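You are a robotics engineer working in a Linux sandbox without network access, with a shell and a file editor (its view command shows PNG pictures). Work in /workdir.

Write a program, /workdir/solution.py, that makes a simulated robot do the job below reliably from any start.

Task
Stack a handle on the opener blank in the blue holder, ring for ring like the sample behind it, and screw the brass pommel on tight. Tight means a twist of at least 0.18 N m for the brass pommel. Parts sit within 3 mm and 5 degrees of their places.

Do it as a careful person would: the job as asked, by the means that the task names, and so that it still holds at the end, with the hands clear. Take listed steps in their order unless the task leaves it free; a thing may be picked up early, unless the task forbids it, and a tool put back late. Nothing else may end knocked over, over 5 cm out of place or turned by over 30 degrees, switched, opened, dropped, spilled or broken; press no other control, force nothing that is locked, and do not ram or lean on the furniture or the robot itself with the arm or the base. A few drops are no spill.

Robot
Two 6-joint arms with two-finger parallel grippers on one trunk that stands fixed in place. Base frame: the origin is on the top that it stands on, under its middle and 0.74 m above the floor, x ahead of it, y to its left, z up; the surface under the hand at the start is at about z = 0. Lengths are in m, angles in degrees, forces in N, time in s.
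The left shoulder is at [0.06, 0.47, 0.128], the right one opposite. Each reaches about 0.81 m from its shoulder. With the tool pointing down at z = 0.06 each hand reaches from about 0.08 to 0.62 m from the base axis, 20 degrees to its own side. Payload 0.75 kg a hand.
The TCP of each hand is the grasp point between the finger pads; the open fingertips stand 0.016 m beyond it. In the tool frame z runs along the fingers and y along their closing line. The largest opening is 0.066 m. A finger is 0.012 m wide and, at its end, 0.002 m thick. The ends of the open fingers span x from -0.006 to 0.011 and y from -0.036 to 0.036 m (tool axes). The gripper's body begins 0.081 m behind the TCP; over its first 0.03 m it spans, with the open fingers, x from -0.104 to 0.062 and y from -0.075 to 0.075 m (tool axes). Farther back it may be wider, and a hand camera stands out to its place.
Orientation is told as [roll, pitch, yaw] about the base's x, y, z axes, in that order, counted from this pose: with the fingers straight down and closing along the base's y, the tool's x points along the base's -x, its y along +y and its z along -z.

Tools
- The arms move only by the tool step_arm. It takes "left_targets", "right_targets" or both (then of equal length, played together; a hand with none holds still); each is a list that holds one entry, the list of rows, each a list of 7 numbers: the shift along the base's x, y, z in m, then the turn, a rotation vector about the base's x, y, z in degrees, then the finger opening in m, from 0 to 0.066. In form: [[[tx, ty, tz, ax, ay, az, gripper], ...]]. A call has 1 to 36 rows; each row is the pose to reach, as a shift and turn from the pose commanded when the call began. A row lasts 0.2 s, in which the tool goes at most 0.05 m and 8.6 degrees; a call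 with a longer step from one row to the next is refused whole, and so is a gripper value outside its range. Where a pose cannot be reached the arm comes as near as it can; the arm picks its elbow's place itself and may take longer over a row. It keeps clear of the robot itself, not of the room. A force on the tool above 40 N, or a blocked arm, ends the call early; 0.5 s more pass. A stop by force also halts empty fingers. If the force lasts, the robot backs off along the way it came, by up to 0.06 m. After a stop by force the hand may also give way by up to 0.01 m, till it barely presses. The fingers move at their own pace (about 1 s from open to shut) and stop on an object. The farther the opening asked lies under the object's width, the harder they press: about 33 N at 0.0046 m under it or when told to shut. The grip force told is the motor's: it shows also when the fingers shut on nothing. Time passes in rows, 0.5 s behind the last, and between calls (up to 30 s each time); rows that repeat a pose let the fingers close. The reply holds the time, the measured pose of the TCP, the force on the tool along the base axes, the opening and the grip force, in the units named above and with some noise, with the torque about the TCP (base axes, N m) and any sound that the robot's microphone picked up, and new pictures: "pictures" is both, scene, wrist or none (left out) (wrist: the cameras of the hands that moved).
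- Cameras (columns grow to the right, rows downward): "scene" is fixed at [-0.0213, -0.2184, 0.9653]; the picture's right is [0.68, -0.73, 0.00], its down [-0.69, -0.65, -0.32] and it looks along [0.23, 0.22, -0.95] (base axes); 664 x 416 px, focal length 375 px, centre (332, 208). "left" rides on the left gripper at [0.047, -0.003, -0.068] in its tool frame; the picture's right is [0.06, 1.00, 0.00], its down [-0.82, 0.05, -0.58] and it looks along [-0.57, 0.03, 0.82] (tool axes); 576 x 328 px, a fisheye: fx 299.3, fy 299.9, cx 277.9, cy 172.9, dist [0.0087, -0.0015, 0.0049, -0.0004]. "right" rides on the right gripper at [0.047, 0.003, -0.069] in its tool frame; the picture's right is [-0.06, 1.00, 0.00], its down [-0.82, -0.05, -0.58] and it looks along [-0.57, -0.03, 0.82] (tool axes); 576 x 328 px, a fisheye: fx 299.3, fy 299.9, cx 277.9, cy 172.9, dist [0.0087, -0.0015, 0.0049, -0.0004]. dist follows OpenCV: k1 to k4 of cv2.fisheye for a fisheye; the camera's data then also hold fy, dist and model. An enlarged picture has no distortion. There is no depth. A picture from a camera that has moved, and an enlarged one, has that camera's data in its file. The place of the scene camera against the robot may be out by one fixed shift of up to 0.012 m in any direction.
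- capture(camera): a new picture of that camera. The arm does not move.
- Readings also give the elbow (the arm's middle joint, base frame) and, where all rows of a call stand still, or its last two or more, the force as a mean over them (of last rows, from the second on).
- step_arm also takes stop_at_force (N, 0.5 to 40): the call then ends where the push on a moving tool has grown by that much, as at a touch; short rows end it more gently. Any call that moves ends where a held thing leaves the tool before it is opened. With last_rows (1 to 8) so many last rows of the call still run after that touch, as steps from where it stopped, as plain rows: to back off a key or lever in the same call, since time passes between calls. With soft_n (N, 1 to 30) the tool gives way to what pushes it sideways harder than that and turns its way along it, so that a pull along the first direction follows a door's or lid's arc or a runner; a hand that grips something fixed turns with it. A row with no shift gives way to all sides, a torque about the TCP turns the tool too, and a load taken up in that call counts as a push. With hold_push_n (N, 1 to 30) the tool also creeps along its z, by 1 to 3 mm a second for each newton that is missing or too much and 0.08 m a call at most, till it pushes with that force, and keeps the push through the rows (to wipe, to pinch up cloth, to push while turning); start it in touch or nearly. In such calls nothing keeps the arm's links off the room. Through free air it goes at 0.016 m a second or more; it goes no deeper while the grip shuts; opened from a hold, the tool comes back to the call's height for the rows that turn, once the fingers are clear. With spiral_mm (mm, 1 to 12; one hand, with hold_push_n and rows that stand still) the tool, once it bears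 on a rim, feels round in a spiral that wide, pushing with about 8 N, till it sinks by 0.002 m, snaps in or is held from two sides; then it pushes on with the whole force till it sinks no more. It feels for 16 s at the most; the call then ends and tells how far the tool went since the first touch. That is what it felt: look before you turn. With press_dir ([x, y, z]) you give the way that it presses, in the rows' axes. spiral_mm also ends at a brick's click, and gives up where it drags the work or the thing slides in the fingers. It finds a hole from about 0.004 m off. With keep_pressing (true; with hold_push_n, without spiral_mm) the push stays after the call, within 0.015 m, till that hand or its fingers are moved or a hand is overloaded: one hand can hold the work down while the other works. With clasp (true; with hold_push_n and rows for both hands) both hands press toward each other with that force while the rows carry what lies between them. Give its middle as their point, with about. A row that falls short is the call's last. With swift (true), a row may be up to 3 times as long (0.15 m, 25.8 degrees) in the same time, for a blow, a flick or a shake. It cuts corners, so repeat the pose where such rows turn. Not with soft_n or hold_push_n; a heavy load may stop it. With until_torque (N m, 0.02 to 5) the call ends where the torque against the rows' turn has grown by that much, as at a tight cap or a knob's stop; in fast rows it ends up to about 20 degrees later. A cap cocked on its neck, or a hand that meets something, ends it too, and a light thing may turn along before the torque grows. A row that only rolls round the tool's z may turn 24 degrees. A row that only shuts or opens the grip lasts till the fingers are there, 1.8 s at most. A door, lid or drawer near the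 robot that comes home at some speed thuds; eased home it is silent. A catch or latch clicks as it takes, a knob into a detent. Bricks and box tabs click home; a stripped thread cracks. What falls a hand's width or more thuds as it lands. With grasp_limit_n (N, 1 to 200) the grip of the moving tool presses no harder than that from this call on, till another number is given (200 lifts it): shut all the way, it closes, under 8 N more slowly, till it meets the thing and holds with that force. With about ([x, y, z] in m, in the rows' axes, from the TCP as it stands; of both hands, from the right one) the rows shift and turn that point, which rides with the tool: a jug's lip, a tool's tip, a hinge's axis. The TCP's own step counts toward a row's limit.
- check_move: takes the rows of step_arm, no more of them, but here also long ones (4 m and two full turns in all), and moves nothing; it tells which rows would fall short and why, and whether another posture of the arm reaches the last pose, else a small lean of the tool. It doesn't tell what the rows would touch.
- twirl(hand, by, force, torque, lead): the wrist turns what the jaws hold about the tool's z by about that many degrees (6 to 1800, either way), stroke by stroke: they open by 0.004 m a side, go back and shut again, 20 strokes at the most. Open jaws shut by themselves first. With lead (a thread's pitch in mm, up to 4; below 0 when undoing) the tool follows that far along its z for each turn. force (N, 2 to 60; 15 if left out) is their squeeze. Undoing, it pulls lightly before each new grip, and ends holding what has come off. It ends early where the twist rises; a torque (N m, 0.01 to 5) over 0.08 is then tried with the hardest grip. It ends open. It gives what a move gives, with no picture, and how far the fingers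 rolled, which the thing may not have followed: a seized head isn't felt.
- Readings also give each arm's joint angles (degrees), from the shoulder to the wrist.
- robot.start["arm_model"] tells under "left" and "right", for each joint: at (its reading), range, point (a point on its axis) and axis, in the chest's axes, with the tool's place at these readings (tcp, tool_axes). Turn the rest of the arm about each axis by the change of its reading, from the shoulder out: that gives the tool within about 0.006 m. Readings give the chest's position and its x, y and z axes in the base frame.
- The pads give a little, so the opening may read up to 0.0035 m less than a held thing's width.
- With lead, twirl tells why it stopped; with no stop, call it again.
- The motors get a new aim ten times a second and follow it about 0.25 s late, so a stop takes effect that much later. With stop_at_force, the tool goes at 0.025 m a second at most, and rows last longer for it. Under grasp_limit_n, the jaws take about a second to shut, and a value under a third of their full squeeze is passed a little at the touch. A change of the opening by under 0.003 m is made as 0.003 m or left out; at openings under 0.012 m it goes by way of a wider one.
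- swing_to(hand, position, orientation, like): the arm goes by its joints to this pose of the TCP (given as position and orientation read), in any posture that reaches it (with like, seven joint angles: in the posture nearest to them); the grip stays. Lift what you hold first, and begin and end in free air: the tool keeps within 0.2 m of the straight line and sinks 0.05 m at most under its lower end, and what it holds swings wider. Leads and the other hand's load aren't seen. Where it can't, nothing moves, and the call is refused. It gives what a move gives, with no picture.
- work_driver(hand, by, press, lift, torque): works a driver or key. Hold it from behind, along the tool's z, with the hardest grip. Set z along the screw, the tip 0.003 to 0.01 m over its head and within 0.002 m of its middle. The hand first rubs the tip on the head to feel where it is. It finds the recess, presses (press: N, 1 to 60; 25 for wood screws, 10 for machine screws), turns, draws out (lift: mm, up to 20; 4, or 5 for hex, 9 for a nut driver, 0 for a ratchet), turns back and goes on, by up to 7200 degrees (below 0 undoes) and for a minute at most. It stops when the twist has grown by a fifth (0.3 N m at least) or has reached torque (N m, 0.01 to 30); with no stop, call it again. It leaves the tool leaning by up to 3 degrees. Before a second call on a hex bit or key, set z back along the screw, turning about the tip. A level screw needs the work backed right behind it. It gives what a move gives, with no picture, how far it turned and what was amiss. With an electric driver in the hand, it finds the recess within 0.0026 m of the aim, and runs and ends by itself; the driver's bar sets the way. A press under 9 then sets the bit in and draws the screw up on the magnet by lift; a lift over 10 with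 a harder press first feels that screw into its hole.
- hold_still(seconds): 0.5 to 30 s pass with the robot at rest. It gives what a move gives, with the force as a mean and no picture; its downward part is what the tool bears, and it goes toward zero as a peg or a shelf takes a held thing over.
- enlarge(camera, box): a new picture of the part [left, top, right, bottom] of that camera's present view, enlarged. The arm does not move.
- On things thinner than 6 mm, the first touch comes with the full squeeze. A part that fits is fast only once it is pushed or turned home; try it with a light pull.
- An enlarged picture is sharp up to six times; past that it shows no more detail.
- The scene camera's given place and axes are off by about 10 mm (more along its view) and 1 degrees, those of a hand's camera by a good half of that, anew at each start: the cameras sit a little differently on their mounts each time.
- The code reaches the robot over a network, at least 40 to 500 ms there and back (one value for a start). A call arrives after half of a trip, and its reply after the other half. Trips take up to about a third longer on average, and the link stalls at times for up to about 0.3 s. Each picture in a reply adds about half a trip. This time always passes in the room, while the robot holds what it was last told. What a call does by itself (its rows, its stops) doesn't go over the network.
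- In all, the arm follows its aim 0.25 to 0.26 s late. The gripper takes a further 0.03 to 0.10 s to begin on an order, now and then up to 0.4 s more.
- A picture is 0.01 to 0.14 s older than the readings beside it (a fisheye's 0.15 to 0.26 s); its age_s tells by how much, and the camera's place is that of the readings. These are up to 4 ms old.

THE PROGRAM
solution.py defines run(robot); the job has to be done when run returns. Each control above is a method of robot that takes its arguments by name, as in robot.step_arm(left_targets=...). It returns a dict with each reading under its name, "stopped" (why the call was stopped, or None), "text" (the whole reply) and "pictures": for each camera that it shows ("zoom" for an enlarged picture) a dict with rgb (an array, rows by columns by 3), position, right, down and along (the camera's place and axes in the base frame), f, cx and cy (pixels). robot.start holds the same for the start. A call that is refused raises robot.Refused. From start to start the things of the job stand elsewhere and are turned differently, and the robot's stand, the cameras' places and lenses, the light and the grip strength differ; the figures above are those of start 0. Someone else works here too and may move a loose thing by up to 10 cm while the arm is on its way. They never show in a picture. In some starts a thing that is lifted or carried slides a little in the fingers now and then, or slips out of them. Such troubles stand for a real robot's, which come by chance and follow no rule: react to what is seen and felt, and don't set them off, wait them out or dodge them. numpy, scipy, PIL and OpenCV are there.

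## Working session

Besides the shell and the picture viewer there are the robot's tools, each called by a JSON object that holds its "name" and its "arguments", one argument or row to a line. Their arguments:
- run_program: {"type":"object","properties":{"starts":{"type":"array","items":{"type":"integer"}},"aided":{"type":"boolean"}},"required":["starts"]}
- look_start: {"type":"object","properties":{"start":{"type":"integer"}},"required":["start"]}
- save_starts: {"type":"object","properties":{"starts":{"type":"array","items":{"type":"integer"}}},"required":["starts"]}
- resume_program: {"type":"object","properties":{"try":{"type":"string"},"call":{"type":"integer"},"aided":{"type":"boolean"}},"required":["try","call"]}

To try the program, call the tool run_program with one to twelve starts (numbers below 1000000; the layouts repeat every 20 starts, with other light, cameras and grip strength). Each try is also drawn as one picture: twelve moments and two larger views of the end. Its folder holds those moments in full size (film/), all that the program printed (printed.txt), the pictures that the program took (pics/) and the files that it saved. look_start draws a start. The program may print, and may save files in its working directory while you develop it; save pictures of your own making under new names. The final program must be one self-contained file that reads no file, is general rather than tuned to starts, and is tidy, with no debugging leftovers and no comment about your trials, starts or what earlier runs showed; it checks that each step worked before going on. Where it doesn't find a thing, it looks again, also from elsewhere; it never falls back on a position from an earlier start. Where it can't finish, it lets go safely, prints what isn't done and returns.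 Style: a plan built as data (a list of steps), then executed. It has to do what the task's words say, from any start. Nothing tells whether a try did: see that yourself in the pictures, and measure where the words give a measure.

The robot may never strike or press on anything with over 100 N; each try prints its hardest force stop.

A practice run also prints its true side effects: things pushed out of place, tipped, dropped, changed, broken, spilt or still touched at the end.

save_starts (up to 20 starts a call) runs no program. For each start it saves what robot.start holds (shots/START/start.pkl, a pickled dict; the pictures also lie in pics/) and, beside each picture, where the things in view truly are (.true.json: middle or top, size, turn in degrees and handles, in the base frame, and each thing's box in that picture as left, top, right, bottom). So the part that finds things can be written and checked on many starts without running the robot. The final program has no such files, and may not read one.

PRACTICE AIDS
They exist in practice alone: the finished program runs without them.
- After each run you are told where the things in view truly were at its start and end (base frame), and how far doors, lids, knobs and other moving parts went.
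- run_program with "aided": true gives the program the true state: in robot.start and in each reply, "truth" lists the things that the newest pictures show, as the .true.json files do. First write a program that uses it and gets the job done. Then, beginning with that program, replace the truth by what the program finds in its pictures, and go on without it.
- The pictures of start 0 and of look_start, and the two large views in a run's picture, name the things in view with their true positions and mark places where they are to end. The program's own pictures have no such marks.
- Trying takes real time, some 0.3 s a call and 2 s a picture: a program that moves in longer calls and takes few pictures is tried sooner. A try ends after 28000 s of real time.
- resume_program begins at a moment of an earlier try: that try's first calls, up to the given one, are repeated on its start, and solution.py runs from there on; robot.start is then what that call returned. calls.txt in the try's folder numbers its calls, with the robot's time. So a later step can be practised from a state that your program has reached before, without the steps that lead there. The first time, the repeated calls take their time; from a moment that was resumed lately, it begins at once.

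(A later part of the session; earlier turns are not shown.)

{"name": "run_program", "arguments": {
  "starts": [61,63,67,68,69,72,73,74,76,77,78,79]
}}

```text
start 61: the program ran to its end; ended at 615 s after 402 calls; force stops 0; side effects: none; picture: runs/037_start61/film.png
truly, at the start (base frame, m): brass ferrule middle [0.192, 0.234, 0.023], turned -57.0 degrees; black spacer middle [0.011, -0.136, 0.02], turned -84.0 degrees; red spacer middle [0.175, 0.154, 0.02], turned -57.0 degrees; white spacer middle [0.081, -0.246, 0.02], turned -84.0 degrees; leather washer middle [0.209, 0.314, 0.022], turned -57.0 degrees; leather washer middle [0.023, -0.251, 0.022], turned -84.0 degrees; copper ring middle [0.112, 0.251, 0.02], turned -57.0 degrees; maple sleeve middle [0.165, 0.028, 0.01], turned 125.0 degrees; copper ring middle [0.069, -0.13, 0.02], turned -84.0 degrees; leather washer middle [0.272, 0.217, 0.022], turned -57.0 degrees; leather washer middle [0.127, -0.124, 0.022], turned -84.0 degrees; white spacer middle [0.017, -0.194, 0.02], turned -84.0 degrees; blue spacer middle [0.16, 0.283, 0.02], turned -57.0 degrees; black spacer middle [0.241, 0.266, 0.02], turned -57.0 degrees; brass pommel middle [0.075, -0.188, 0.026], turned -84.0 degrees; yellow spacer middle [0.138, -0.24, 0.02], turned -84.0 degrees
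truly, at the end (base frame, m): brass ferrule middle [0.1, 0.05, 0.082], turned -28.0 degrees; black spacer middle [0.1, 0.05, 0.18], turned -128.0 degrees; red spacer middle [0.1, 0.05, 0.094], turned -24.0 degrees; white spacer middle [0.1, 0.05, 0.17], turned -108.0 degrees; leather washer middle [0.1, 0.05, 0.154], turned -50.0 degrees; leather washer middle [0.1, 0.05, 0.115], turned -126.0 degrees; copper ring middle [0.1, 0.05, 0.147], turned -19.0 degrees; maple sleeve middle [0.1, 0.05, 0.135], turned -148.0 degrees; copper ring middle [0.1, 0.05, 0.122], turned -110.0 degrees; leather washer middle [0.1, 0.05, 0.163], turned -43.0 degrees; leather washer middle [0.1, 0.05, 0.106], turned -97.0 degrees; white spacer middle [0.1, 0.05, 0.099], turned -122.0 degrees; blue spacer middle [0.1, 0.05, 0.175], turned -29.0 degrees; black spacer middle [0.1, 0.05, 0.089], turned -44.0 degrees; brass pommel middle [0.1, 0.05, 0.192], turned 27.0 degrees; left ring board middle [0.191, 0.236, 0.011], turned -57.0 degrees
tighten the pommel: the twist rose to only 0.19 N m
The handle is stacked and its pommel is tight; the wrist read 0.30 N m.

start 63: the program ran to its end; ended at 629 s after 358 calls; force stops 0; side effects: none; picture: runs/037_start63/film.png
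truly, at the start (base frame, m): brass ferrule middle [0.221, 0.128, 0.023], turned -68.0 degrees; black spacer middle [0.248, -0.211, 0.02], turned -112.0 degrees; red spacer middle [0.188, 0.052, 0.02], turned -68.0 degrees; white spacer middle [0.258, -0.34, 0.02], turned -112.0 degrees; leather washer middle [0.253, 0.203, 0.022], turned -68.0 degrees; leather washer middle [0.205, -0.319, 0.022], turned -112.0 degrees; copper ring middle [0.145, 0.16, 0.02], turned -68.0 degrees; maple sleeve middle [0.297, -0.022, 0.01], turned 79.0 degrees; copper ring middle [0.302, -0.233, 0.02], turned -112.0 degrees; leather washer middle [0.296, 0.095, 0.022], turned -68.0 degrees; leather washer middle [0.356, -0.254, 0.022], turned -112.0 degrees; white spacer middle [0.226, -0.265, 0.02], turned -112.0 degrees; blue spacer middle [0.199, 0.182, 0.02], turned -68.0 degrees; black spacer middle [0.275, 0.149, 0.02], turned -68.0 degrees; brass pommel middle [0.254, -0.387, 0.009], turned 82.0 degrees; opener blank middle [0.3, -0.1, 0.1], turned -90.0 degrees
truly, at the end (base frame, m): brass ferrule middle [0.3, -0.1, 0.082], turned -71.0 degrees; black spacer middle [0.3, -0.1, 0.089], turned -128.0 degrees; red spacer middle [0.3, -0.1, 0.094], turned -105.0 degrees; white spacer middle [0.3, -0.1, 0.17], turned -37.0 degrees; leather washer middle [0.3, -0.1, 0.154], turned -93.0 degrees; leather washer middle [0.3, -0.1, 0.106], turned -43.0 degrees; copper ring middle [0.3, -0.1, 0.147], turned -69.0 degrees; maple sleeve middle [0.3, -0.1, 0.135], turned -164.0 degrees; copper ring middle [0.3, -0.1, 0.122], turned -49.0 degrees; leather washer middle [0.3, -0.1, 0.163], turned -87.0 degrees; leather washer middle [0.3, -0.1, 0.115], turned -39.0 degrees; white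 spacer middle [0.3, -0.1, 0.099], turned -57.0 degrees; blue spacer middle [0.3, -0.1, 0.175], turned -80.0 degrees; black spacer middle [0.3, -0.1, 0.18], turned -90.0 degrees; brass pommel middle [0.3, -0.1, 0.192], turned -4.0 degrees; yellow spacer middle [0.312, -0.363, 0.02], turned -111.0 degrees
The handle is stacked and its pommel is tight; the wrist read 0.30 N m.

start 67: the program ran to its end; ended at 792 s after 535 calls; force stops 0; side effects: none; picture: runs/037_start67/film.png
truly, at the start (base frame, m): brass ferrule middle [0.123, 0.253, 0.023], turned -71.0 degrees; black spacer middle [0.108, -0.114, 0.02], turned -60.0 degrees; red spacer middle [0.087, 0.179, 0.02], turned -71.0 degrees; white spacer middle [0.216, -0.186, 0.02], turned -60.0 degrees; leather washer middle [0.159, 0.326, 0.022], turned -71.0 degrees; leather washer middle [0.165, -0.215, 0.022], turned -60.0 degrees; copper ring middle [0.049, 0.289, 0.02], turned -71.0 degrees; maple sleeve middle [0.319, 0.198, 0.01], turned -10.0 degrees; copper ring middle [0.158, -0.085, 0.02], turned -60.0 degrees; leather washer middle [0.197, 0.217, 0.022], turned -71.0 degrees; leather washer middle [0.208, -0.056, 0.022], turned -60.0 degrees; white spacer middle [0.137, -0.164, 0.02], turned -60.0 degrees; blue spacer middle [0.104, 0.308, 0.02], turned -71.0 degrees; black spacer middle [0.178, 0.272, 0.02], turned -71.0 degrees; brass pommel middle [0.237, -0.223, 0.009], turned -119.0 degrees; left ring board middle [0.123, 0.253, 0.011], turned -71.0 degrees
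truly, at the end (base frame, m): brass ferrule middle [0.15, 0.1, 0.082], turned -19.0 degrees; black spacer middle [0.15, 0.1, 0.18], turned -82.0 degrees; red spacer middle [0.15, 0.1, 0.094], turned -19.0 degrees; white spacer middle [0.15, 0.1, 0.17], turned -62.0 degrees; leather washer middle [0.15, 0.1, 0.154], turned -161.0 degrees; leather washer middle [0.15, 0.1, 0.106], turned -68.0 degrees; copper ring middle [0.15, 0.1, 0.147], turned -62.0 degrees; maple sleeve middle [0.15, 0.1, 0.135], turned 10.0 degrees; copper ring middle [0.15, 0.1, 0.122], turned -71.0 degrees; leather washer middle [0.15, 0.1, 0.163], turned -137.0 degrees; leather washer middle [0.15, 0.1, 0.115], turned -69.0 degrees; white spacer middle [0.15, 0.1, 0.099], turned -72.0 degrees; blue spacer middle [0.15, 0.1, 0.175], turned -177.0 degrees; black spacer middle [0.15, 0.1, 0.09], turned -48.0 degrees; brass pommel middle [0.15, 0.1, 0.194], turned -60.0 degrees; left ring board middle [0.123, 0.256, 0.011], turned -71.0 degrees
stack ring 10 (leather washer): the leather washer doesn't come to rest over the rod
stack ring 10 (leather washer): the leather washer caught on the rod's end
stack ring 11 (leather washer): the fingers didn't get down to the leather washer
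stack ring 11 (leather washer): the leather washer caught on the rod's end
stack ring 13 (blue spacer): the fingers didn't get down to the blue spacer
stack ring 13 (blue spacer): the fingers didn't get down to the blue spacer
stack ring 13 (blue spacer): the fingers didn't get down to the blue spacer
stack ring 13 (blue spacer): the fingers didn't get down to the blue spacer
stack ring 13 (blue spacer): the fingers didn't get down to the blue spacer
stack ring 13 (blue spacer): the fingers didn't get down to the blue spacer
screw the pommel down: the hand doesn't come to rest round the pommel
screw the pommel down: the hand doesn't come to rest round the pommel
screw the pommel down: the hand doesn't come to rest round the pommel
screw the pommel down: the hand doesn't come to rest round the pommel
screw the pommel down: the hand doesn't come to rest round the pommel
Not done: screw the pommel down; tighten the pommel; leave the handle upright; compare the handle with the sample

start 68: the program ran to its end; ended at 613 s after 354 calls; force stops 0; side effects: none; picture: runs/037_start68/film.png
truly, at the start (base frame, m): brass ferrule middle [0.147, 0.163, 0.023], turned -91.0 degrees; black spacer middle [0.132, -0.189, 0.02], turned -60.0 degrees; red spacer middle [0.088, 0.106, 0.02], turned -91.0 degrees; white spacer middle [0.24, -0.261, 0.02], turned -60.0 degrees; leather washer middle [0.206, 0.22, 0.022], turned -91.0 degrees; leather washer middle [0.189, -0.29, 0.022], turned -60.0 degrees; copper ring middle [0.09, 0.222, 0.02], turned -91.0 degrees; maple sleeve middle [0.302, 0.069, 0.01], turned 54.0 degrees; copper ring middle [0.182, -0.16, 0.02], turned -60.0 degrees; leather washer middle [0.204, 0.104, 0.022], turned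 -91.0 degrees; leather washer middle [0.233, -0.132, 0.022], turned -60.0 degrees; white spacer middle [0.161, -0.239, 0.02], turned -60.0 degrees; blue spacer middle [0.148, 0.221, 0.02], turned -91.0 degrees; black spacer middle [0.205, 0.162, 0.02], turned -91.0 degrees; brass pommel middle [0.27, -0.293, 0.009], turned -152.0 degrees; yellow spacer middle [0.29, -0.232, 0.02], turned -60.0 degrees
truly, at the end (base frame, m): brass ferrule middle [0.15, 0.0, 0.082], turned -50.0 degrees; black spacer middle [0.15, 0.0, 0.18], turned -83.0 degrees; red spacer middle [0.15, 0.0, 0.094], turned -38.0 degrees; white spacer middle [0.15, 0.0, 0.17], turned 17.0 degrees; leather washer middle [0.15, 0.0, 0.154], turned -64.0 degrees; leather washer middle [0.15, 0.0, 0.106], turned -60.0 degrees; copper ring middle [0.15, 0.0, 0.147], turned -43.0 degrees; maple sleeve middle [0.15, 0.0, 0.135], turned 80.0 degrees; copper ring middle [0.15, 0.0, 0.122], turned -71.0 degrees; leather washer middle [0.15, 0.0, 0.163], turned -7.0 degrees; leather washer middle [0.15, 0.0, 0.115], turned -69.0 degrees; white spacer middle [0.15, 0.0, 0.099], turned -70.0 degrees; blue spacer middle [0.15, 0.0, 0.175], turned -53.0 degrees; black spacer middle [0.15, 0.0, 0.089], turned -54.0 degrees; brass pommel middle [0.15, 0.0, 0.192], turned 80.0 degrees; yellow spacer middle [0.289, -0.234, 0.02], turned -60.0 degrees
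The handle is stacked and its pommel is tight; the wrist read 0.28 N m.

start 69: the program ran to its end; ended at 685 s after 367 calls; force stops 0; side effects: none; picture: runs/037_start69/film.png
truly, at the start (base frame, m): brass ferrule middle [0.328, 0.186, 0.023], turned -126.0 degrees; black spacer middle [0.128, -0.174, 0.02], turned -86.0 degrees; red spacer middle [0.247, 0.173, 0.02], turned -126.0 degrees; white spacer middle [0.194, -0.286, 0.02], turned -86.0 degrees; leather washer middle [0.409, 0.199, 0.022], turned -126.0 degrees; leather washer middle [0.136, -0.29, 0.022], turned -86.0 degrees; copper ring middle [0.315, 0.267, 0.02], turned -126.0 degrees; maple sleeve middle [0.139, -0.061, 0.01], turned 167.0 degrees; copper ring middle [0.186, -0.17, 0.02], turned -86.0 degrees; leather washer middle [0.342, 0.105, 0.022], turned -126.0 degrees; leather washer middle [0.244, -0.166, 0.022], turned -86.0 degrees; white spacer middle [0.132, -0.232, 0.02], turned -86.0 degrees; blue spacer middle [0.362, 0.233, 0.02], turned -126.0 degrees; black spacer middle [0.375, 0.152, 0.02], turned -126.0 degrees; brass pommel middle [0.206, -0.249, 0.018], turned 126.0 degrees; opener blank middle [0.25, 0.0, 0.1], turned -90.0 degrees
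truly, at the end (base frame, m): brass ferrule middle [0.25, 0.0, 0.082], turned -89.0 degrees; black spacer middle [0.25, 0.0, 0.089], turned -114.0 degrees; red spacer middle [0.25, 0.0, 0.094], turned -84.0 degrees; white spacer middle [0.25, 0.0, 0.17], turned -94.0 degrees; leather washer middle [0.25, 0.0, 0.163], turned -108.0 degrees; leather washer middle [0.25, 0.0, 0.106], turned -105.0 degrees; copper ring middle [0.25, 0.0, 0.147], turned -101.0 degrees; maple sleeve middle [0.25, 0.0, 0.135], turned 132.0 degrees; copper ring middle [0.25, 0.0, 0.122], turned -107.0 degrees; leather washer middle [0.25, 0.0, 0.154], turned -80.0 degrees; leather washer middle [0.25, 0.0, 0.115], turned -99.0 degrees; white spacer middle [0.25, 0.0, 0.099], turned -112.0 degrees; blue spacer middle [0.25, 0.0, 0.175], turned -104.0 degrees; black spacer middle [0.25, 0.0, 0.18], turned -98.0 degrees; brass pommel middle [0.25, 0.0, 0.192], turned -148.0 degrees; yellow spacer middle [0.251, -0.283, 0.02], turned -86.0 degrees
The handle is stacked and its pommel is tight; the wrist read 0.28 N m.

start 72: the program ran to its end; ended at 572 s after 374 calls; force stops 0; side effects: none; picture: runs/037_start72/film.png
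truly, at the start (base frame, m): brass ferrule middle [0.334, 0.242, 0.023], turned -60.0 degrees; black spacer middle [0.243, -0.089, 0.02], turned -90.0 degrees; red spacer middle [0.313, 0.162, 0.02], turned -60.0 degrees; white spacer middle [0.301, -0.205, 0.02], turned -90.0 degrees; leather washer middle [0.355, 0.321, 0.022], turned -60.0 degrees; leather washer middle [0.243, -0.205, 0.022], turned -90.0 degrees; copper ring middle [0.255, 0.263, 0.02], turned -60.0 degrees; maple sleeve middle [0.267, -0.269, 0.01], turned -133.0 degrees; copper ring middle [0.301, -0.089, 0.02], turned -90.0 degrees; leather washer middle [0.414, 0.221, 0.022], turned -60.0 degrees; leather washer middle [0.359, -0.09, 0.022], turned -90.0 degrees; white spacer middle [0.243, -0.147, 0.02], turned -90.0 degrees; blue spacer middle [0.305, 0.292, 0.02], turned -60.0 degrees; black spacer middle [0.384, 0.271, 0.02], turned -60.0 degrees; brass pommel middle [0.317, -0.161, 0.018], turned -103.0 degrees; left ring board middle [0.334, 0.242, 0.011], turned -60.0 degrees
truly, at the end (base frame, m): brass ferrule middle [0.3, 0.05, 0.082], turned -30.0 degrees; black spacer middle [0.3, 0.05, 0.18], turned -114.0 degrees; red spacer middle [0.3, 0.05, 0.094], turned -25.0 degrees; white spacer middle [0.3, 0.05, 0.17], turned -24.0 degrees; leather washer middle [0.3, 0.05, 0.115], turned -44.0 degrees; leather washer middle [0.3, 0.05, 0.106], turned -104.0 degrees; copper ring middle [0.3, 0.05, 0.122], turned -26.0 degrees; maple sleeve middle [0.3, 0.05, 0.135], turned -60.0 degrees; copper ring middle [0.3, 0.05, 0.147], turned -106.0 degrees; leather washer middle [0.3, 0.05, 0.163], turned -34.0 degrees; leather washer middle [0.3, 0.05, 0.154], turned -24.0 degrees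; white spacer middle [0.3, 0.05, 0.099], turned -109.0 degrees; blue spacer middle [0.3, 0.05, 0.175], turned -32.0 degrees; black spacer middle [0.3, 0.05, 0.089], turned -38.0 degrees; brass pommel middle [0.3, 0.05, 0.192], turned -144.0 degrees; left ring board middle [0.335, 0.243, 0.011], turned -60.0 degrees
The handle is stacked and its pommel is tight; the wrist read 0.28 N m.

start 73: the program ran to its end; ended at 573 s after 370 calls; force stops 0; side effects: none; picture: runs/037_start73/film.png
truly, at the start (base frame, m): brass ferrule middle [0.177, 0.257, 0.023], turned -122.0 degrees; black spacer middle [0.189, -0.072, 0.02], turned -91.0 degrees; red spacer middle [0.097, 0.238, 0.02], turned -122.0 degrees; white spacer middle [0.244, -0.189, 0.02], turned -91.0 degrees; leather washer middle [0.257, 0.275, 0.022], turned -122.0 degrees; leather washer middle [0.186, -0.188, 0.022], turned -91.0 degrees; copper ring middle [0.158, 0.336, 0.02], turned -122.0 degrees; maple sleeve middle [0.11, -0.03, 0.01], turned -64.0 degrees; copper ring middle [0.247, -0.073, 0.02], turned -91.0 degrees; leather washer middle [0.196, 0.177, 0.022], turned -122.0 degrees; leather washer middle [0.304, -0.074, 0.022], turned -91.0 degrees; white spacer middle [0.187, -0.13, 0.02], turned -91.0 degrees; blue spacer middle [0.208, 0.306, 0.02], turned -122.0 degrees; black spacer middle [0.226, 0.226, 0.02], turned -122.0 degrees; brass pommel middle [0.237, -0.257, 0.009], turned -39.0 degrees; green spacer middle [0.128, 0.287, 0.02], turned -122.0 degrees
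truly, at the end (base frame, m): brass ferrule middle [0.2, 0.05, 0.082], turned -83.0 degrees; black spacer middle [0.2, 0.05, 0.18], turned -110.0 degrees; red spacer middle [0.2, 0.05, 0.094], turned -67.0 degrees; white spacer middle [0.2, 0.05, 0.17], turned -97.0 degrees; leather washer middle [0.2, 0.05, 0.154], turned -104.0 degrees; leather washer middle [0.2, 0.05, 0.106], turned -106.0 degrees; copper ring middle [0.2, 0.05, 0.122], turned 147.0 degrees; maple sleeve middle [0.2, 0.05, 0.135], turned -107.0 degrees; copper ring middle [0.2, 0.05, 0.147], turned -106.0 degrees; leather washer middle [0.2, 0.05, 0.115], turned -76.0 degrees; leather washer middle [0.2, 0.05, 0.163], turned -24.0 degrees; white spacer middle [0.2, 0.05, 0.099], turned -106.0 degrees; blue spacer middle [0.2, 0.05, 0.175], turned -102.0 degrees; black spacer middle [0.2, 0.05, 0.089], turned -103.0 degrees; brass pommel middle [0.2, 0.05, 0.192], turned 75.0 degrees; green spacer middle [0.128, 0.288, 0.02], turned -122.0 degrees
tighten the pommel: the twist rose to only 0.22 N m
tighten the pommel: the twist rose to only 0.23 N m
The handle is stacked and its pommel is tight; the wrist read 0.30 N m.

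start 74: the program ran to its end; ended at 653 s after 395 calls; force stops 0; side effects: none; picture: runs/037_start74/film.png
truly, at the start (base frame, m): brass ferrule middle [0.176, 0.236, 0.023], turned -53.0 degrees; black spacer middle [0.175, -0.118, 0.02], turned -76.0 degrees; red spacer middle [0.165, 0.155, 0.02], turned -53.0 degrees; white spacer middle [0.26, -0.216, 0.02], turned -76.0 degrees; leather washer middle [0.187, 0.317, 0.022], turned -53.0 degrees; leather washer middle [0.203, -0.23, 0.022], turned -76.0 degrees; copper ring middle [0.095, 0.247, 0.02], turned -53.0 degrees; maple sleeve middle [0.418, 0.128, 0.01], turned 51.0 degrees; copper ring middle [0.231, -0.104, 0.02], turned -76.0 degrees; leather washer middle [0.257, 0.225, 0.022], turned -53.0 degrees; leather washer middle [0.287, -0.089, 0.022], turned -76.0 degrees; white spacer middle [0.189, -0.174, 0.02], turned -76.0 degrees; blue spacer middle [0.141, 0.282, 0.02], turned -53.0 degrees; black spacer middle [0.222, 0.271, 0.02], turned -53.0 degrees; brass pommel middle [0.243, -0.141, 0.022], turned 83.0 degrees; left ring board middle [0.176, 0.236, 0.011], turned -53.0 degrees
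truly, at the end (base frame, m): brass ferrule middle [0.25, 0.05, 0.082], turned -5.0 degrees; black spacer middle [0.25, 0.05, 0.18], turned -102.0 degrees; red spacer middle [0.25, 0.05, 0.094], turned 1.0 degrees; white spacer middle [0.25, 0.05, 0.17], turned -8.0 degrees; leather washer middle [0.25, 0.05, 0.115], turned -21.0 degrees; leather washer middle [0.25, 0.05, 0.106], turned -83.0 degrees; copper ring middle [0.25, 0.05, 0.122], turned 18.0 degrees; maple sleeve middle [0.25, 0.05, 0.135], turned 7.0 degrees; copper ring middle [0.25, 0.05, 0.147], turned -107.0 degrees; leather washer middle [0.25, 0.05, 0.163], turned -15.0 degrees; leather washer middle [0.25, 0.05, 0.154], turned -84.0 degrees; white spacer middle [0.25, 0.05, 0.099], turned -94.0 degrees; blue spacer middle [0.25, 0.05, 0.175], turned -3.0 degrees; black spacer middle [0.25, 0.05, 0.089], turned -23.0 degrees; brass pommel middle [0.25, 0.05, 0.192], turned -84.0 degrees; left ring board middle [0.175, 0.236, 0.011], turned -52.0 degrees
start the pommel on the rod: the brass pommel isn't where it was
The handle is stacked and its pommel is tight; the wrist read 0.31 N m.

start 76: the program ran to its end; ended at 758 s after 386 calls; force stops 0; side effects: none; picture: runs/037_start76/film.png
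truly, at the start (base frame, m): brass ferrule middle [0.359, 0.173, 0.023], turned -69.0 degrees; black spacer middle [0.113, -0.104, 0.02], turned -101.0 degrees; red spacer middle [0.326, 0.098, 0.02], turned -69.0 degrees; white spacer middle [0.147, -0.229, 0.02], turned -101.0 degrees; leather washer middle [0.392, 0.248, 0.022], turned -69.0 degrees; leather washer middle [0.09, -0.218, 0.022], turned -101.0 degrees; copper ring middle [0.284, 0.206, 0.02], turned -69.0 degrees; maple sleeve middle [0.174, -0.315, 0.01], turned 69.0 degrees; copper ring middle [0.17, -0.115, 0.02], turned -101.0 degrees; leather washer middle [0.434, 0.14, 0.022], turned -69.0 degrees; leather washer middle [0.227, -0.127, 0.022], turned -101.0 degrees; white spacer middle [0.102, -0.161, 0.02], turned -101.0 degrees; blue spacer middle [0.338, 0.227, 0.02], turned -69.0 degrees; black spacer middle [0.413, 0.194, 0.02], turned -69.0 degrees; brass pommel middle [0.249, -0.3, 0.009], turned -54.0 degrees; green spacer middle [0.305, 0.152, 0.02], turned -69.0 degrees
truly, at the end (base frame, m): brass ferrule middle [0.2, 0.0, 0.082], turned -46.0 degrees; black spacer middle [0.2, 0.0, 0.089], turned -138.0 degrees; red spacer middle [0.2, 0.0, 0.094], turned -45.0 degrees; white spacer middle [0.2, 0.0, 0.17], turned -120.0 degrees; leather washer middle [0.2, 0.0, 0.154], turned -61.0 degrees; leather washer middle [0.2, 0.0, 0.106], turned -132.0 degrees; copper ring middle [0.2, 0.0, 0.147], turned -43.0 degrees; maple sleeve middle [0.2, 0.0, 0.135], turned 137.0 degrees; copper ring middle [0.2, 0.0, 0.122], turned -124.0 degrees; leather washer middle [0.2, 0.0, 0.163], turned -58.0 degrees; leather washer middle [0.2, 0.0, 0.115], turned -113.0 degrees; white spacer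 middle [0.2, 0.0, 0.099], turned -134.0 degrees; blue spacer middle [0.2, 0.0, 0.175], turned -60.0 degrees; black spacer middle [0.2, 0.0, 0.18], turned -56.0 degrees; brass pommel middle [0.2, 0.0, 0.192], turned 77.0 degrees; yellow spacer middle [0.204, -0.241, 0.02], turned -101.0 degrees
tighten the pommel: the twist rose to only 0.23 N m
The handle is stacked and its pommel is tight; the wrist read 0.31 N m.

start 77: the program ran to its end; ended at 529 s after 347 calls; force stops 0; side effects: none; picture: runs/037_start77/film.png
truly, at the start (base frame, m): brass ferrule middle [0.293, 0.323, 0.023], turned -125.0 degrees; black spacer middle [0.225, 0.0, 0.02], turned -98.0 degrees; red spacer middle [0.212, 0.309, 0.02], turned -125.0 degrees; white spacer middle [0.265, -0.123, 0.02], turned -98.0 degrees; leather washer middle [0.373, 0.338, 0.022], turned -125.0 degrees; leather washer middle [0.208, -0.114, 0.022], turned -98.0 degrees; copper ring middle [0.278, 0.404, 0.02], turned -125.0 degrees; maple sleeve middle [0.313, -0.218, 0.01], turned -171.0 degrees; copper ring middle [0.282, -0.008, 0.02], turned -98.0 degrees; leather washer middle [0.307, 0.243, 0.022], turned -125.0 degrees; leather washer middle [0.34, -0.016, 0.022], turned -98.0 degrees; white spacer middle [0.217, -0.057, 0.02], turned -98.0 degrees; blue spacer middle [0.326, 0.371, 0.02], turned -125.0 degrees; black spacer middle [0.34, 0.29, 0.02], turned -125.0 degrees; brass pommel middle [0.274, -0.065, 0.026], turned -98.0 degrees; green spacer middle [0.245, 0.356, 0.02], turned -125.0 degrees
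truly, at the end (base frame, m): brass ferrule middle [0.25, 0.1, 0.082], turned -111.0 degrees; black spacer middle [0.25, 0.1, 0.18], turned -161.0 degrees; red spacer middle [0.25, 0.1, 0.094], turned -106.0 degrees; white spacer middle [0.25, 0.1, 0.099], turned -109.0 degrees; leather washer middle [0.25, 0.1, 0.115], turned -131.0 degrees; leather washer middle [0.25, 0.1, 0.154], turned -113.0 degrees; copper ring middle [0.25, 0.1, 0.122], turned -112.0 degrees; maple sleeve middle [0.25, 0.1, 0.135], turned -105.0 degrees; copper ring middle [0.25, 0.1, 0.147], turned -109.0 degrees; leather washer middle [0.25, 0.1, 0.106], turned -107.0 degrees; leather washer middle [0.25, 0.1, 0.163], turned -110.0 degrees; white spacer middle [0.25, 0.1, 0.17], turned -116.0 degrees; blue spacer middle [0.25, 0.1, 0.175], turned -124.0 degrees; black spacer middle [0.25, 0.1, 0.089], turned -117.0 degrees; brass pommel middle [0.25, 0.1, 0.192], turned 62.0 degrees; green spacer middle [0.245, 0.358, 0.02], turned -125.0 degrees
The handle is stacked and its pommel is tight; the wrist read 0.31 N m.

start 78: the program ran to its end; ended at 666 s after 296 calls; force stops 0; side effects: op ring0 on the floor; picture: runs/037_start78/film.png
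truly, at the start (base frame, m): brass ferrule middle [0.114, 0.21, 0.023], turned -72.0 degrees; black spacer middle [0.158, -0.181, 0.02], turned -80.0 degrees; red spacer middle [0.077, 0.137, 0.02], turned -72.0 degrees; white spacer middle [0.236, -0.285, 0.02], turned -80.0 degrees; leather washer middle [0.152, 0.283, 0.022], turned -72.0 degrees; leather washer middle [0.179, -0.295, 0.022], turned -80.0 degrees; copper ring middle [0.041, 0.248, 0.02], turned -72.0 degrees; maple sleeve middle [0.122, -0.092, 0.01], turned -1.0 degrees; copper ring middle [0.216, -0.171, 0.02], turned -80.0 degrees; leather washer middle [0.187, 0.172, 0.022], turned -72.0 degrees; leather washer middle [0.273, -0.16, 0.022], turned -80.0 degrees; white spacer middle [0.169, -0.238, 0.02], turned -80.0 degrees; blue spacer middle [0.097, 0.265, 0.02], turned -72.0 degrees; black spacer middle [0.17, 0.228, 0.02], turned -72.0 degrees; brass pommel middle [0.241, -0.242, 0.018], turned 150.0 degrees; yellow spacer middle [0.293, -0.275, 0.02], turned -80.0 degrees
truly, at the end (base frame, m): brass ferrule middle [-0.213, 0.565, -0.734], turned -54.0 degrees; black spacer middle [0.158, -0.181, 0.02], turned -80.0 degrees; red spacer middle [0.077, 0.137, 0.02], turned -72.0 degrees; white spacer middle [0.236, -0.285, 0.02], turned -80.0 degrees; leather washer middle [0.152, 0.283, 0.022], turned -72.0 degrees; leather washer middle [0.179, -0.295, 0.022], turned -80.0 degrees; copper ring middle [0.041, 0.248, 0.02], turned -72.0 degrees; maple sleeve middle [0.122, -0.092, 0.01], turned -1.0 degrees; copper ring middle [0.216, -0.171, 0.02], turned -80.0 degrees; leather washer middle [0.187, 0.172, 0.022], turned -72.0 degrees; leather washer middle [0.273, -0.16,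 0.022], turned -80.0 degrees; white spacer middle [0.169, -0.238, 0.02], turned -80.0 degrees; blue spacer middle [0.097, 0.265, 0.02], turned -72.0 degrees; black spacer middle [0.17, 0.228, 0.02], turned -72.0 degrees; brass pommel middle [0.241, -0.242, 0.018], turned 150.0 degrees; yellow spacer middle [0.293, -0.275, 0.02], turned -80.0 degrees
stack ring 1 (brass ferrule): stopped in row 5 (left hand): the held thing left the tool; the commanded pose is now the measured one
stack ring 1 (brass ferrule): no brass ferrule is found within reach
stack ring 1 (brass ferrule): no brass ferrule is found within reach
stack ring 1 (brass ferrule): no brass ferrule is found within reach
stack ring 1 (brass ferrule): no brass ferrule is found within reach
stack ring 1 (brass ferrule): no brass ferrule is found within reach
Not done: stack ring 1 (brass ferrule); stack ring 2 (black spacer); stack ring 3 (red spacer); stack ring 4 (white spacer); stack ring 5 (leather washer); stack ring 6 (leather washer); stack ring 7 (copper ring); stack ring 8 (maple sleeve); stack ring 9 (copper ring); stack ring 10 (leather washer); stack ring 11 (leather washer); stack ring 12 (white spacer); stack ring 13 (blue spacer); stack ring 14 (black spacer); start the pommel on the rod; screw the pommel down; tighten the pommel; leave the handle upright; compare the handle with the sample

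start 79: the program ran to its end; ended at 646 s after 384 calls; force stops 0; side effects: none; picture: runs/037_start79/film.png
truly, at the start (base frame, m): brass ferrule middle [0.11, 0.187, 0.023], turned -116.0 degrees; black spacer middle [0.094, -0.13, 0.02], turned -95.0 degrees; red spacer middle [0.033, 0.159, 0.02], turned -116.0 degrees; white spacer middle [0.141, -0.251, 0.02], turned -95.0 degrees; leather washer middle [0.188, 0.214, 0.022], turned -116.0 degrees; leather washer middle [0.083, -0.246, 0.022], turned -95.0 degrees; copper ring middle [0.083, 0.264, 0.02], turned -116.0 degrees; maple sleeve middle [0.386, -0.015, 0.01], turned 72.0 degrees; copper ring middle [0.152, -0.136, 0.02], turned -95.0 degrees; leather washer middle [0.137, 0.109, 0.022], turned -116.0 degrees; leather washer middle [0.21, -0.141, 0.022], turned -95.0 degrees; white spacer middle [0.089, -0.188, 0.02], turned -95.0 degrees; blue spacer middle [0.135, 0.239, 0.02], turned -116.0 degrees; black spacer middle [0.162, 0.162, 0.02], turned -116.0 degrees; brass pommel middle [0.158, -0.175, 0.018], turned 161.0 degrees; yellow spacer middle [0.199, -0.257, 0.02], turned -95.0 degrees
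truly, at the end (base frame, m): brass ferrule middle [0.2, 0.0, 0.082], turned -65.0 degrees; black spacer middle [0.2, 0.0, 0.18], turned -57.0 degrees; red spacer middle [0.2, 0.0, 0.094], turned -55.0 degrees; white spacer middle [0.2, 0.0, 0.17], turned -112.0 degrees; leather washer middle [0.2, 0.0, 0.154], turned -77.0 degrees; leather washer middle [0.2, 0.0, 0.106], turned -130.0 degrees; copper ring middle [0.2, 0.0, 0.147], turned -61.0 degrees; maple sleeve middle [0.2, 0.0, 0.135], turned 178.0 degrees; copper ring middle [0.2, 0.0, 0.122], turned -118.0 degrees; leather washer middle [0.2, 0.0, 0.163], turned -21.0 degrees; leather washer middle [0.2, 0.0, 0.115], turned -108.0 degrees; white spacer middle [0.2, 0.0, 0.099], turned -130.0 degrees; blue spacer middle [0.2, 0.0, 0.175], turned -77.0 degrees; black spacer middle [0.2, 0.0, 0.089], turned -74.0 degrees; brass pommel middle [0.2, 0.0, 0.192], turned -138.0 degrees; yellow spacer middle [0.2, -0.258, 0.02], turned -95.0 degrees
The handle is stacked and its pommel is tight; the wrist read 0.30 N m.
```

```bash
cd /workdir/dev; export OMP_NUM_THREADS=1; cat lg.py; python3 lg.py 037_start67 470 535
```

```text
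from dv import *
L=load(sys.argv[1]); a=int(sys.argv[2]); b=int(sys.argv[3]) if len(sys.argv)>3 else 9999; side='left'
for i,(n,k,r) in enumerate(L):
    for h in('left','right'):
        if h+'_targets' in k or k.get('hand')==h: side=h
    if not a<=i<=b: continue
    if 't' not in r or side+'_position' not in r: print(i,n,str(r.get('refused',''))); continue
    rows=k.get(side+'_targets',[[]])[0]
    print(i,n[:5],side[0],'%.1f'%r['t'],len(rows),np.round(np.array(r[side+'_position'])*1000,1),np.round(r[side+'_orientation']).astype(int),'F',np.round(r[side+'_contact_force']).astype(int),'gap %.1f g%.0f'%(r[side+'_finger_gap']*1000,r[side+'_gripper_force']),r['stopped'] or '',[x for x in r['text'].split('\n') if 'sound' in x.lower() or 'heard' in x.lower()])
470 step_ l 706.9 6 [158.9  99.  224.4] [-2 -3 53] F [0 0 2] gap 25.2 g23  []
471 step_ l 707.7 1 [158.3  99.7 223.2] [-2 -3 53] F [-1  5 -3] gap 25.2 g22  []
472 step_ l 708.5 1 [157.6 100.2 223.3] [-2 -4 53] F [-2  4 -2] gap 25.2 g22  []
473 step_ l 709.3 1 [157.5 100.2 223.3] [-2 -4 53] F [-1  3 -2] gap 25.2 g22  []
474 step_ l 710.1 1 [157.5 100.2 223.3] [-2 -4 53] F [ 1  4 -1] gap 25.2 g22  []
475 step_ l 712.0 7 [157.6  99.  212.8] [-2 -3 53] F [ 2 -8  2] gap 25.2 g22  []
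476 step_ l 712.8 1 [157.6  99.1 212.7] [-2 -3 53] F [ 2 -9  2] gap 25.2 g22  []
477 enlarge 
478 step_ l 720.2 33 [157.8 100.9 213.3] [ -4   1 120] F [ 1 -4  0] gap 25.2 g22  []
479 step_ l 721.2 1 [157.9 100.9 213.5] [ -4   2 120] F [ 0 -3  0] gap 40.1 g0  []
480 step_ l 724.8 15 [157.7 102.  214.4] [-4 -1 85] F [ 0 -1 -3] gap 40.1 g0  []
481 enlarge 
482 step_ l 725.9 1 [157.3 100.8 214.5] [-4 -1 86] F [ 1 -2  0] gap 40.1 g0  []
483 step_ l 726.7 1 [156.5  99.6 214.6] [-4  0 85] F [ 1 -2  1] gap 40.1 g0  []
484 step_ l 727.5 1 [156.1  99.5 214.7] [-4  0 85] F [ 2 -4  0] gap 40.1 g0  []
485 step_ l 728.3 1 [154.9  98.1 214.8] [-4  0 85] F [ 1 -6  3] gap 40.1 g0  []
486 step_ l 729.1 1 [155.3  98.1 214.7] [-4  0 85] F [ 1 -2  0] gap 40.1 g0  []
487 step_ l 729.9 1 [156.4  98.4 214.7] [-4  0 85] F [ 2 -7  2] gap 40.1 g0  []
488 step_ l 730.7 1 [156.   98.1 214.5] [-4  0 85] F [ 2 -7  3] gap 40.1 g0  []
489 step_ l 731.6 1 [156.   98.1 214.5] [-4  0 85] F [ 1 -5  1] gap 40.1 g0  []
490 step_ l 732.4 1 [156.   98.2 214.5] [-4  0 85] F [ 1 -3  1] gap 40.1 g0  []
491 step_ l 733.2 1 [155.9  98.2 214.5] [-4  0 85] F [ 1 -3  1] gap 40.1 g0  []
492 step_ l 734.0 1 [155.9  98.3 214.6] [-4  0 85] F [ 0 -3  1] gap 40.1 g0  []
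493 step_ l 734.8 1 [155.9  98.3 214.6] [-4  0 85] F [ 1 -2  2] gap 40.1 g0  []
494 step_ l 735.6 1 [155.9  98.4 214.6] [-4  0 85] F [ 1 -2  0] gap 40.1 g0  []
495 step_ l 736.4 1 [155.9  98.5 214.6] [-4  0 85] F [ 1 -5  1] gap 40.1 g0  []
496 step_ l 737.2 1 [155.9  98.5 214.5] [-4  0 85] F [ 1 -4  1] gap 40.1 g0  []
497 step_ l 738.0 1 [155.9  98.6 214.5] [-4  0 85] F [ 1 -3  1] gap 40.1 g0  []
498 step_ l 738.8 1 [155.9  98.6 214.5] [-4  0 85] F [ 0 -3  1] gap 40.1 g0  []
499 step_ l 739.5 1 [155.9  98.7 214.5] [-4  0 85] F [ 1 -2  1] gap 40.1 g0  []
500 step_ l 740.3 1 [156.2  98.9 213. ] [-4 -1 86] F [-1  7 -4] gap 40.1 g0  []
501 step_ l 741.1 1 [155.6  98.3 212.1] [-4 -1 85] F [0 4 0] gap 40.1 g0  []
502 step_ l 741.9 1 [155.8  98.3 212. ] [-4 -1 85] F [-2  4 -1] gap 40.1 g0  []
503 step_ l 742.7 1 [155.9  98.3 212. ] [-4 -1 85] F [-1  4 -1] gap 40.1 g0  []
504 step_ l 743.5 1 [156.3  98.7 211.6] [-4 -2 85] F [-1  7 -3] gap 40.1 g0  []
505 step_ l 744.5 1 [156.3  98.7 211.5] [-4 -2 85] F [1 1 2] gap 24.8 g22  []
506 step_ l 752.7 36 [156.3  98.3 210.7] [ -4   1 126] F [ 0 -1  1] gap 24.8 g22  []
507 step_ l 753.7 1 [156.3  98.3 210.6] [ -4   1 125] F [0 0 1] gap 39.8 g0  []
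508 step_ l 757.1 14 [155.9  98.6 210.5] [-4 -2 84] F [ 0  1 -1] gap 39.8 g0  []
509 enlarge 
510 step_ l 758.1 1 [155.9  98.5 210.5] [-4 -2 85] F [0 1 0] gap 39.8 g0  []
511 step_ l 758.9 1 [155.9  98.5 210.4] [-4 -2 85] F [ 1  0 -1] gap 39.8 g0  []
512 step_ l 759.7 1 [155.9  98.6 210.3] [-4 -2 85] F [0 1 0] gap 39.8 g0  []
513 step_ l 760.5 1 [155.9  98.6 210.3] [-4 -2 85] F [1 0 1] gap 39.8 g0  []
514 step_ l 761.3 1 [155.9  98.6 210.3] [-4 -2 85] F [0 1 0] gap 39.8 g0  []
515 step_ l 762.1 1 [155.9  98.6 210.2] [-4 -2 85] F [-1  0  1] gap 39.8 g0  []
516 step_ l 763.1 1 [155.9  98.6 210.2] [-4 -2 84] F [0 0 1] gap 25.2 g22  []
517 step_ l 770.9 36 [156.3  98.9 210.2] [ -4   1 125] F [0 2 0] gap 25.2 g22  []
518 step_ l 772.1 1 [156.3  98.8 210.2] [ -4   1 124] F [ 0  3 -1] gap 40.1 g0  []
519 step_ l 775.5 14 [156.   99.4 210. ] [-4 -2 84] F [-1  0 -1] gap 40.1 g0  []
520 enlarge 
521 step_ l 776.5 1 [155.7  99.3 210. ] [-4 -2 85] F [ 0  2 -1] gap 40.1 g0  []
522 step_ l 777.3 1 [155.4  99.3 210.1] [-3 -2 84] F [-1  2 -1] gap 40.1 g0  []
523 step_ l 778.2 1 [155.4  99.2 210.2] [-3 -2 84] F [0 0 0] gap 40.1 g0  []
524 step_ l 779.0 1 [155.8  98.9 210.1] [-3 -2 84] F [0 2 0] gap 40.1 g0  []
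525 step_ l 779.8 1 [156.8  99.1 210.2] [-4 -2 84] F [0 1 0] gap 40.1 g0  []
526 step_ l 780.6 1 [155.2  98.8 210.1] [-4 -2 84] F [0 1 1] gap 40.1 g0  []
527 step_ l 781.4 1 [157.2  98.9 210. ] [-4 -2 84] F [ 0 -1  2] gap 40.1 g0  []
528 step_ l 782.2 1 [157.2  99.  210. ] [-4 -2 85] F [ 1  3 -2] gap 40.1 g0  []
529 step_ l 783.0 1 [156.6  99.  210.2] [-4 -2 85] F [ 0  2 -1] gap 40.1 g0  []
530 step_ l 783.8 1 [156.6  99.  210.2] [-4 -2 84] F [ 0  2 -1] gap 40.1 g0  []
531 step_ l 784.6 1 [156.5  99.  210.2] [-4 -2 84] F [ 0  2 -1] gap 40.1 g0  []
532 step_ l 785.4 1 [156.5  99.  210.2] [-4 -2 84] F [0 1 0] gap 40.1 g0  []
533 step_ l 786.2 1 [156.4  99.  210.2] [-4 -2 84] F [0 1 0] gap 40.1 g0  []
534 step_ l 787.5 4 [157.2  98.5 240.6] [-4 -2 85] F [-1  8 -5] gap 40.1 g0  []
535 step_ l 792.4 21 [282.  468.6 313.2] [0 0 1] F [6 0 4] gap 40.1 g0  []
```

```bash
cd /workdir/dev; export OMP_NUM_THREADS=1; python3 lg.py 037_start78 20 48
```

```text
20 step_ r 39.4 7 [ 261.9 -125.2  229. ] [ -2 -30   3] F [0 2 4] gap 65.9 g0  []
21 enlarge 
22 step_ r 43.2 12 [ 279.7 -469.7  307.5] [0 0 0] F [5 1 2] gap 65.9 g0  []
23 step_ l 46.9 15 [106.3 216.4  63.4] [ -1 -21 -80] F [0 0 4] gap 42.1 g0  []
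24 enlarge 
25 step_ l 50.1 11 [121.4 222.   64.8] [   1  -21 -116] F [-4  4 -2] gap 42.1 g0  []
26 enlarge 
27 step_ l 52.3 6 [115.7 210.9  34.1] [   1  -21 -116] F [ 1 -1  5] gap 42.1 g0  []
28 step_ l 53.1 1 [115.2 211.4  31.8] [   1  -21 -116] F [ 0 -1  4] gap 42.1 g0  []
29 step_ l 54.3 1 [115.4 211.7  31.1] [   1  -21 -116] F [-1  0  6] gap 24.5 g33  []
30 step_ l 56.1 6 [116.2 211.2  60.6] [   1  -20 -116] F [ 0  0 -7] gap 24.5 g33  []
31 step_ l 58.3 16 [123.  197.2 202.9] [   1  -20 -113] F [-2  0 -2] gap 0.0 g26 stopped in row 5 (left hand): the held thing left the tool; the commanded pose is now the measured one []
32 swing l 59.1 0 [123.  197.2 203. ] [   1  -20 -113] F [ 0 -1  0] gap 0.0 g26  []
33 step_ l 61.2 7 [138.  281.8 212.5] [   0   -1 -108] F [-1 -1 -4] gap 65.9 g0  ['heard: thud']
34 enlarge 
35 step_ l 66.3 17 [  9.9 265.4 302.4] [ -1   0 -38] F [ 2  4 -5] gap 65.9 g0  []
36 enlarge 
37 step_ l 72.8 24 [235.7 259.4 301.9] [   0   -1 -158] F [-3  3 -5] gap 65.9 g0  []
38 enlarge 
39 step_ l 77.9 17 [ 74.5 307.2 257.5] [ -1  -1 -81] F [ 1 -5  4] gap 65.9 g0  []
40 enlarge 
41 step_ l 82.5 14 [279.7 470.1 307.8] [0 0 0] F [-5  0 -7] gap 65.9 g0  []
42 step_ r 85.6 12 [ 162.7 -318.7  240.5] [-1  1 57] F [3 4 4] gap 65.9 g0  []
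43 enlarge 
44 step_ r 89.3 10 [ 283.  -468.6  306.3] [0 0 0] F [-4  0 -6] gap 65.9 g0  []
45 step_ l 93.2 16 [ 50.1 415.2 284.7] [ -1   0 -86] F [ 0 -3  5] gap 65.9 g0  []
46 enlarge 
47 step_ l 96.7 9 [ 53.7 217.9 284.7] [ -1   0 -89] F [ 0  5 -5] gap 65.9 g0  []
48 enlarge 
```

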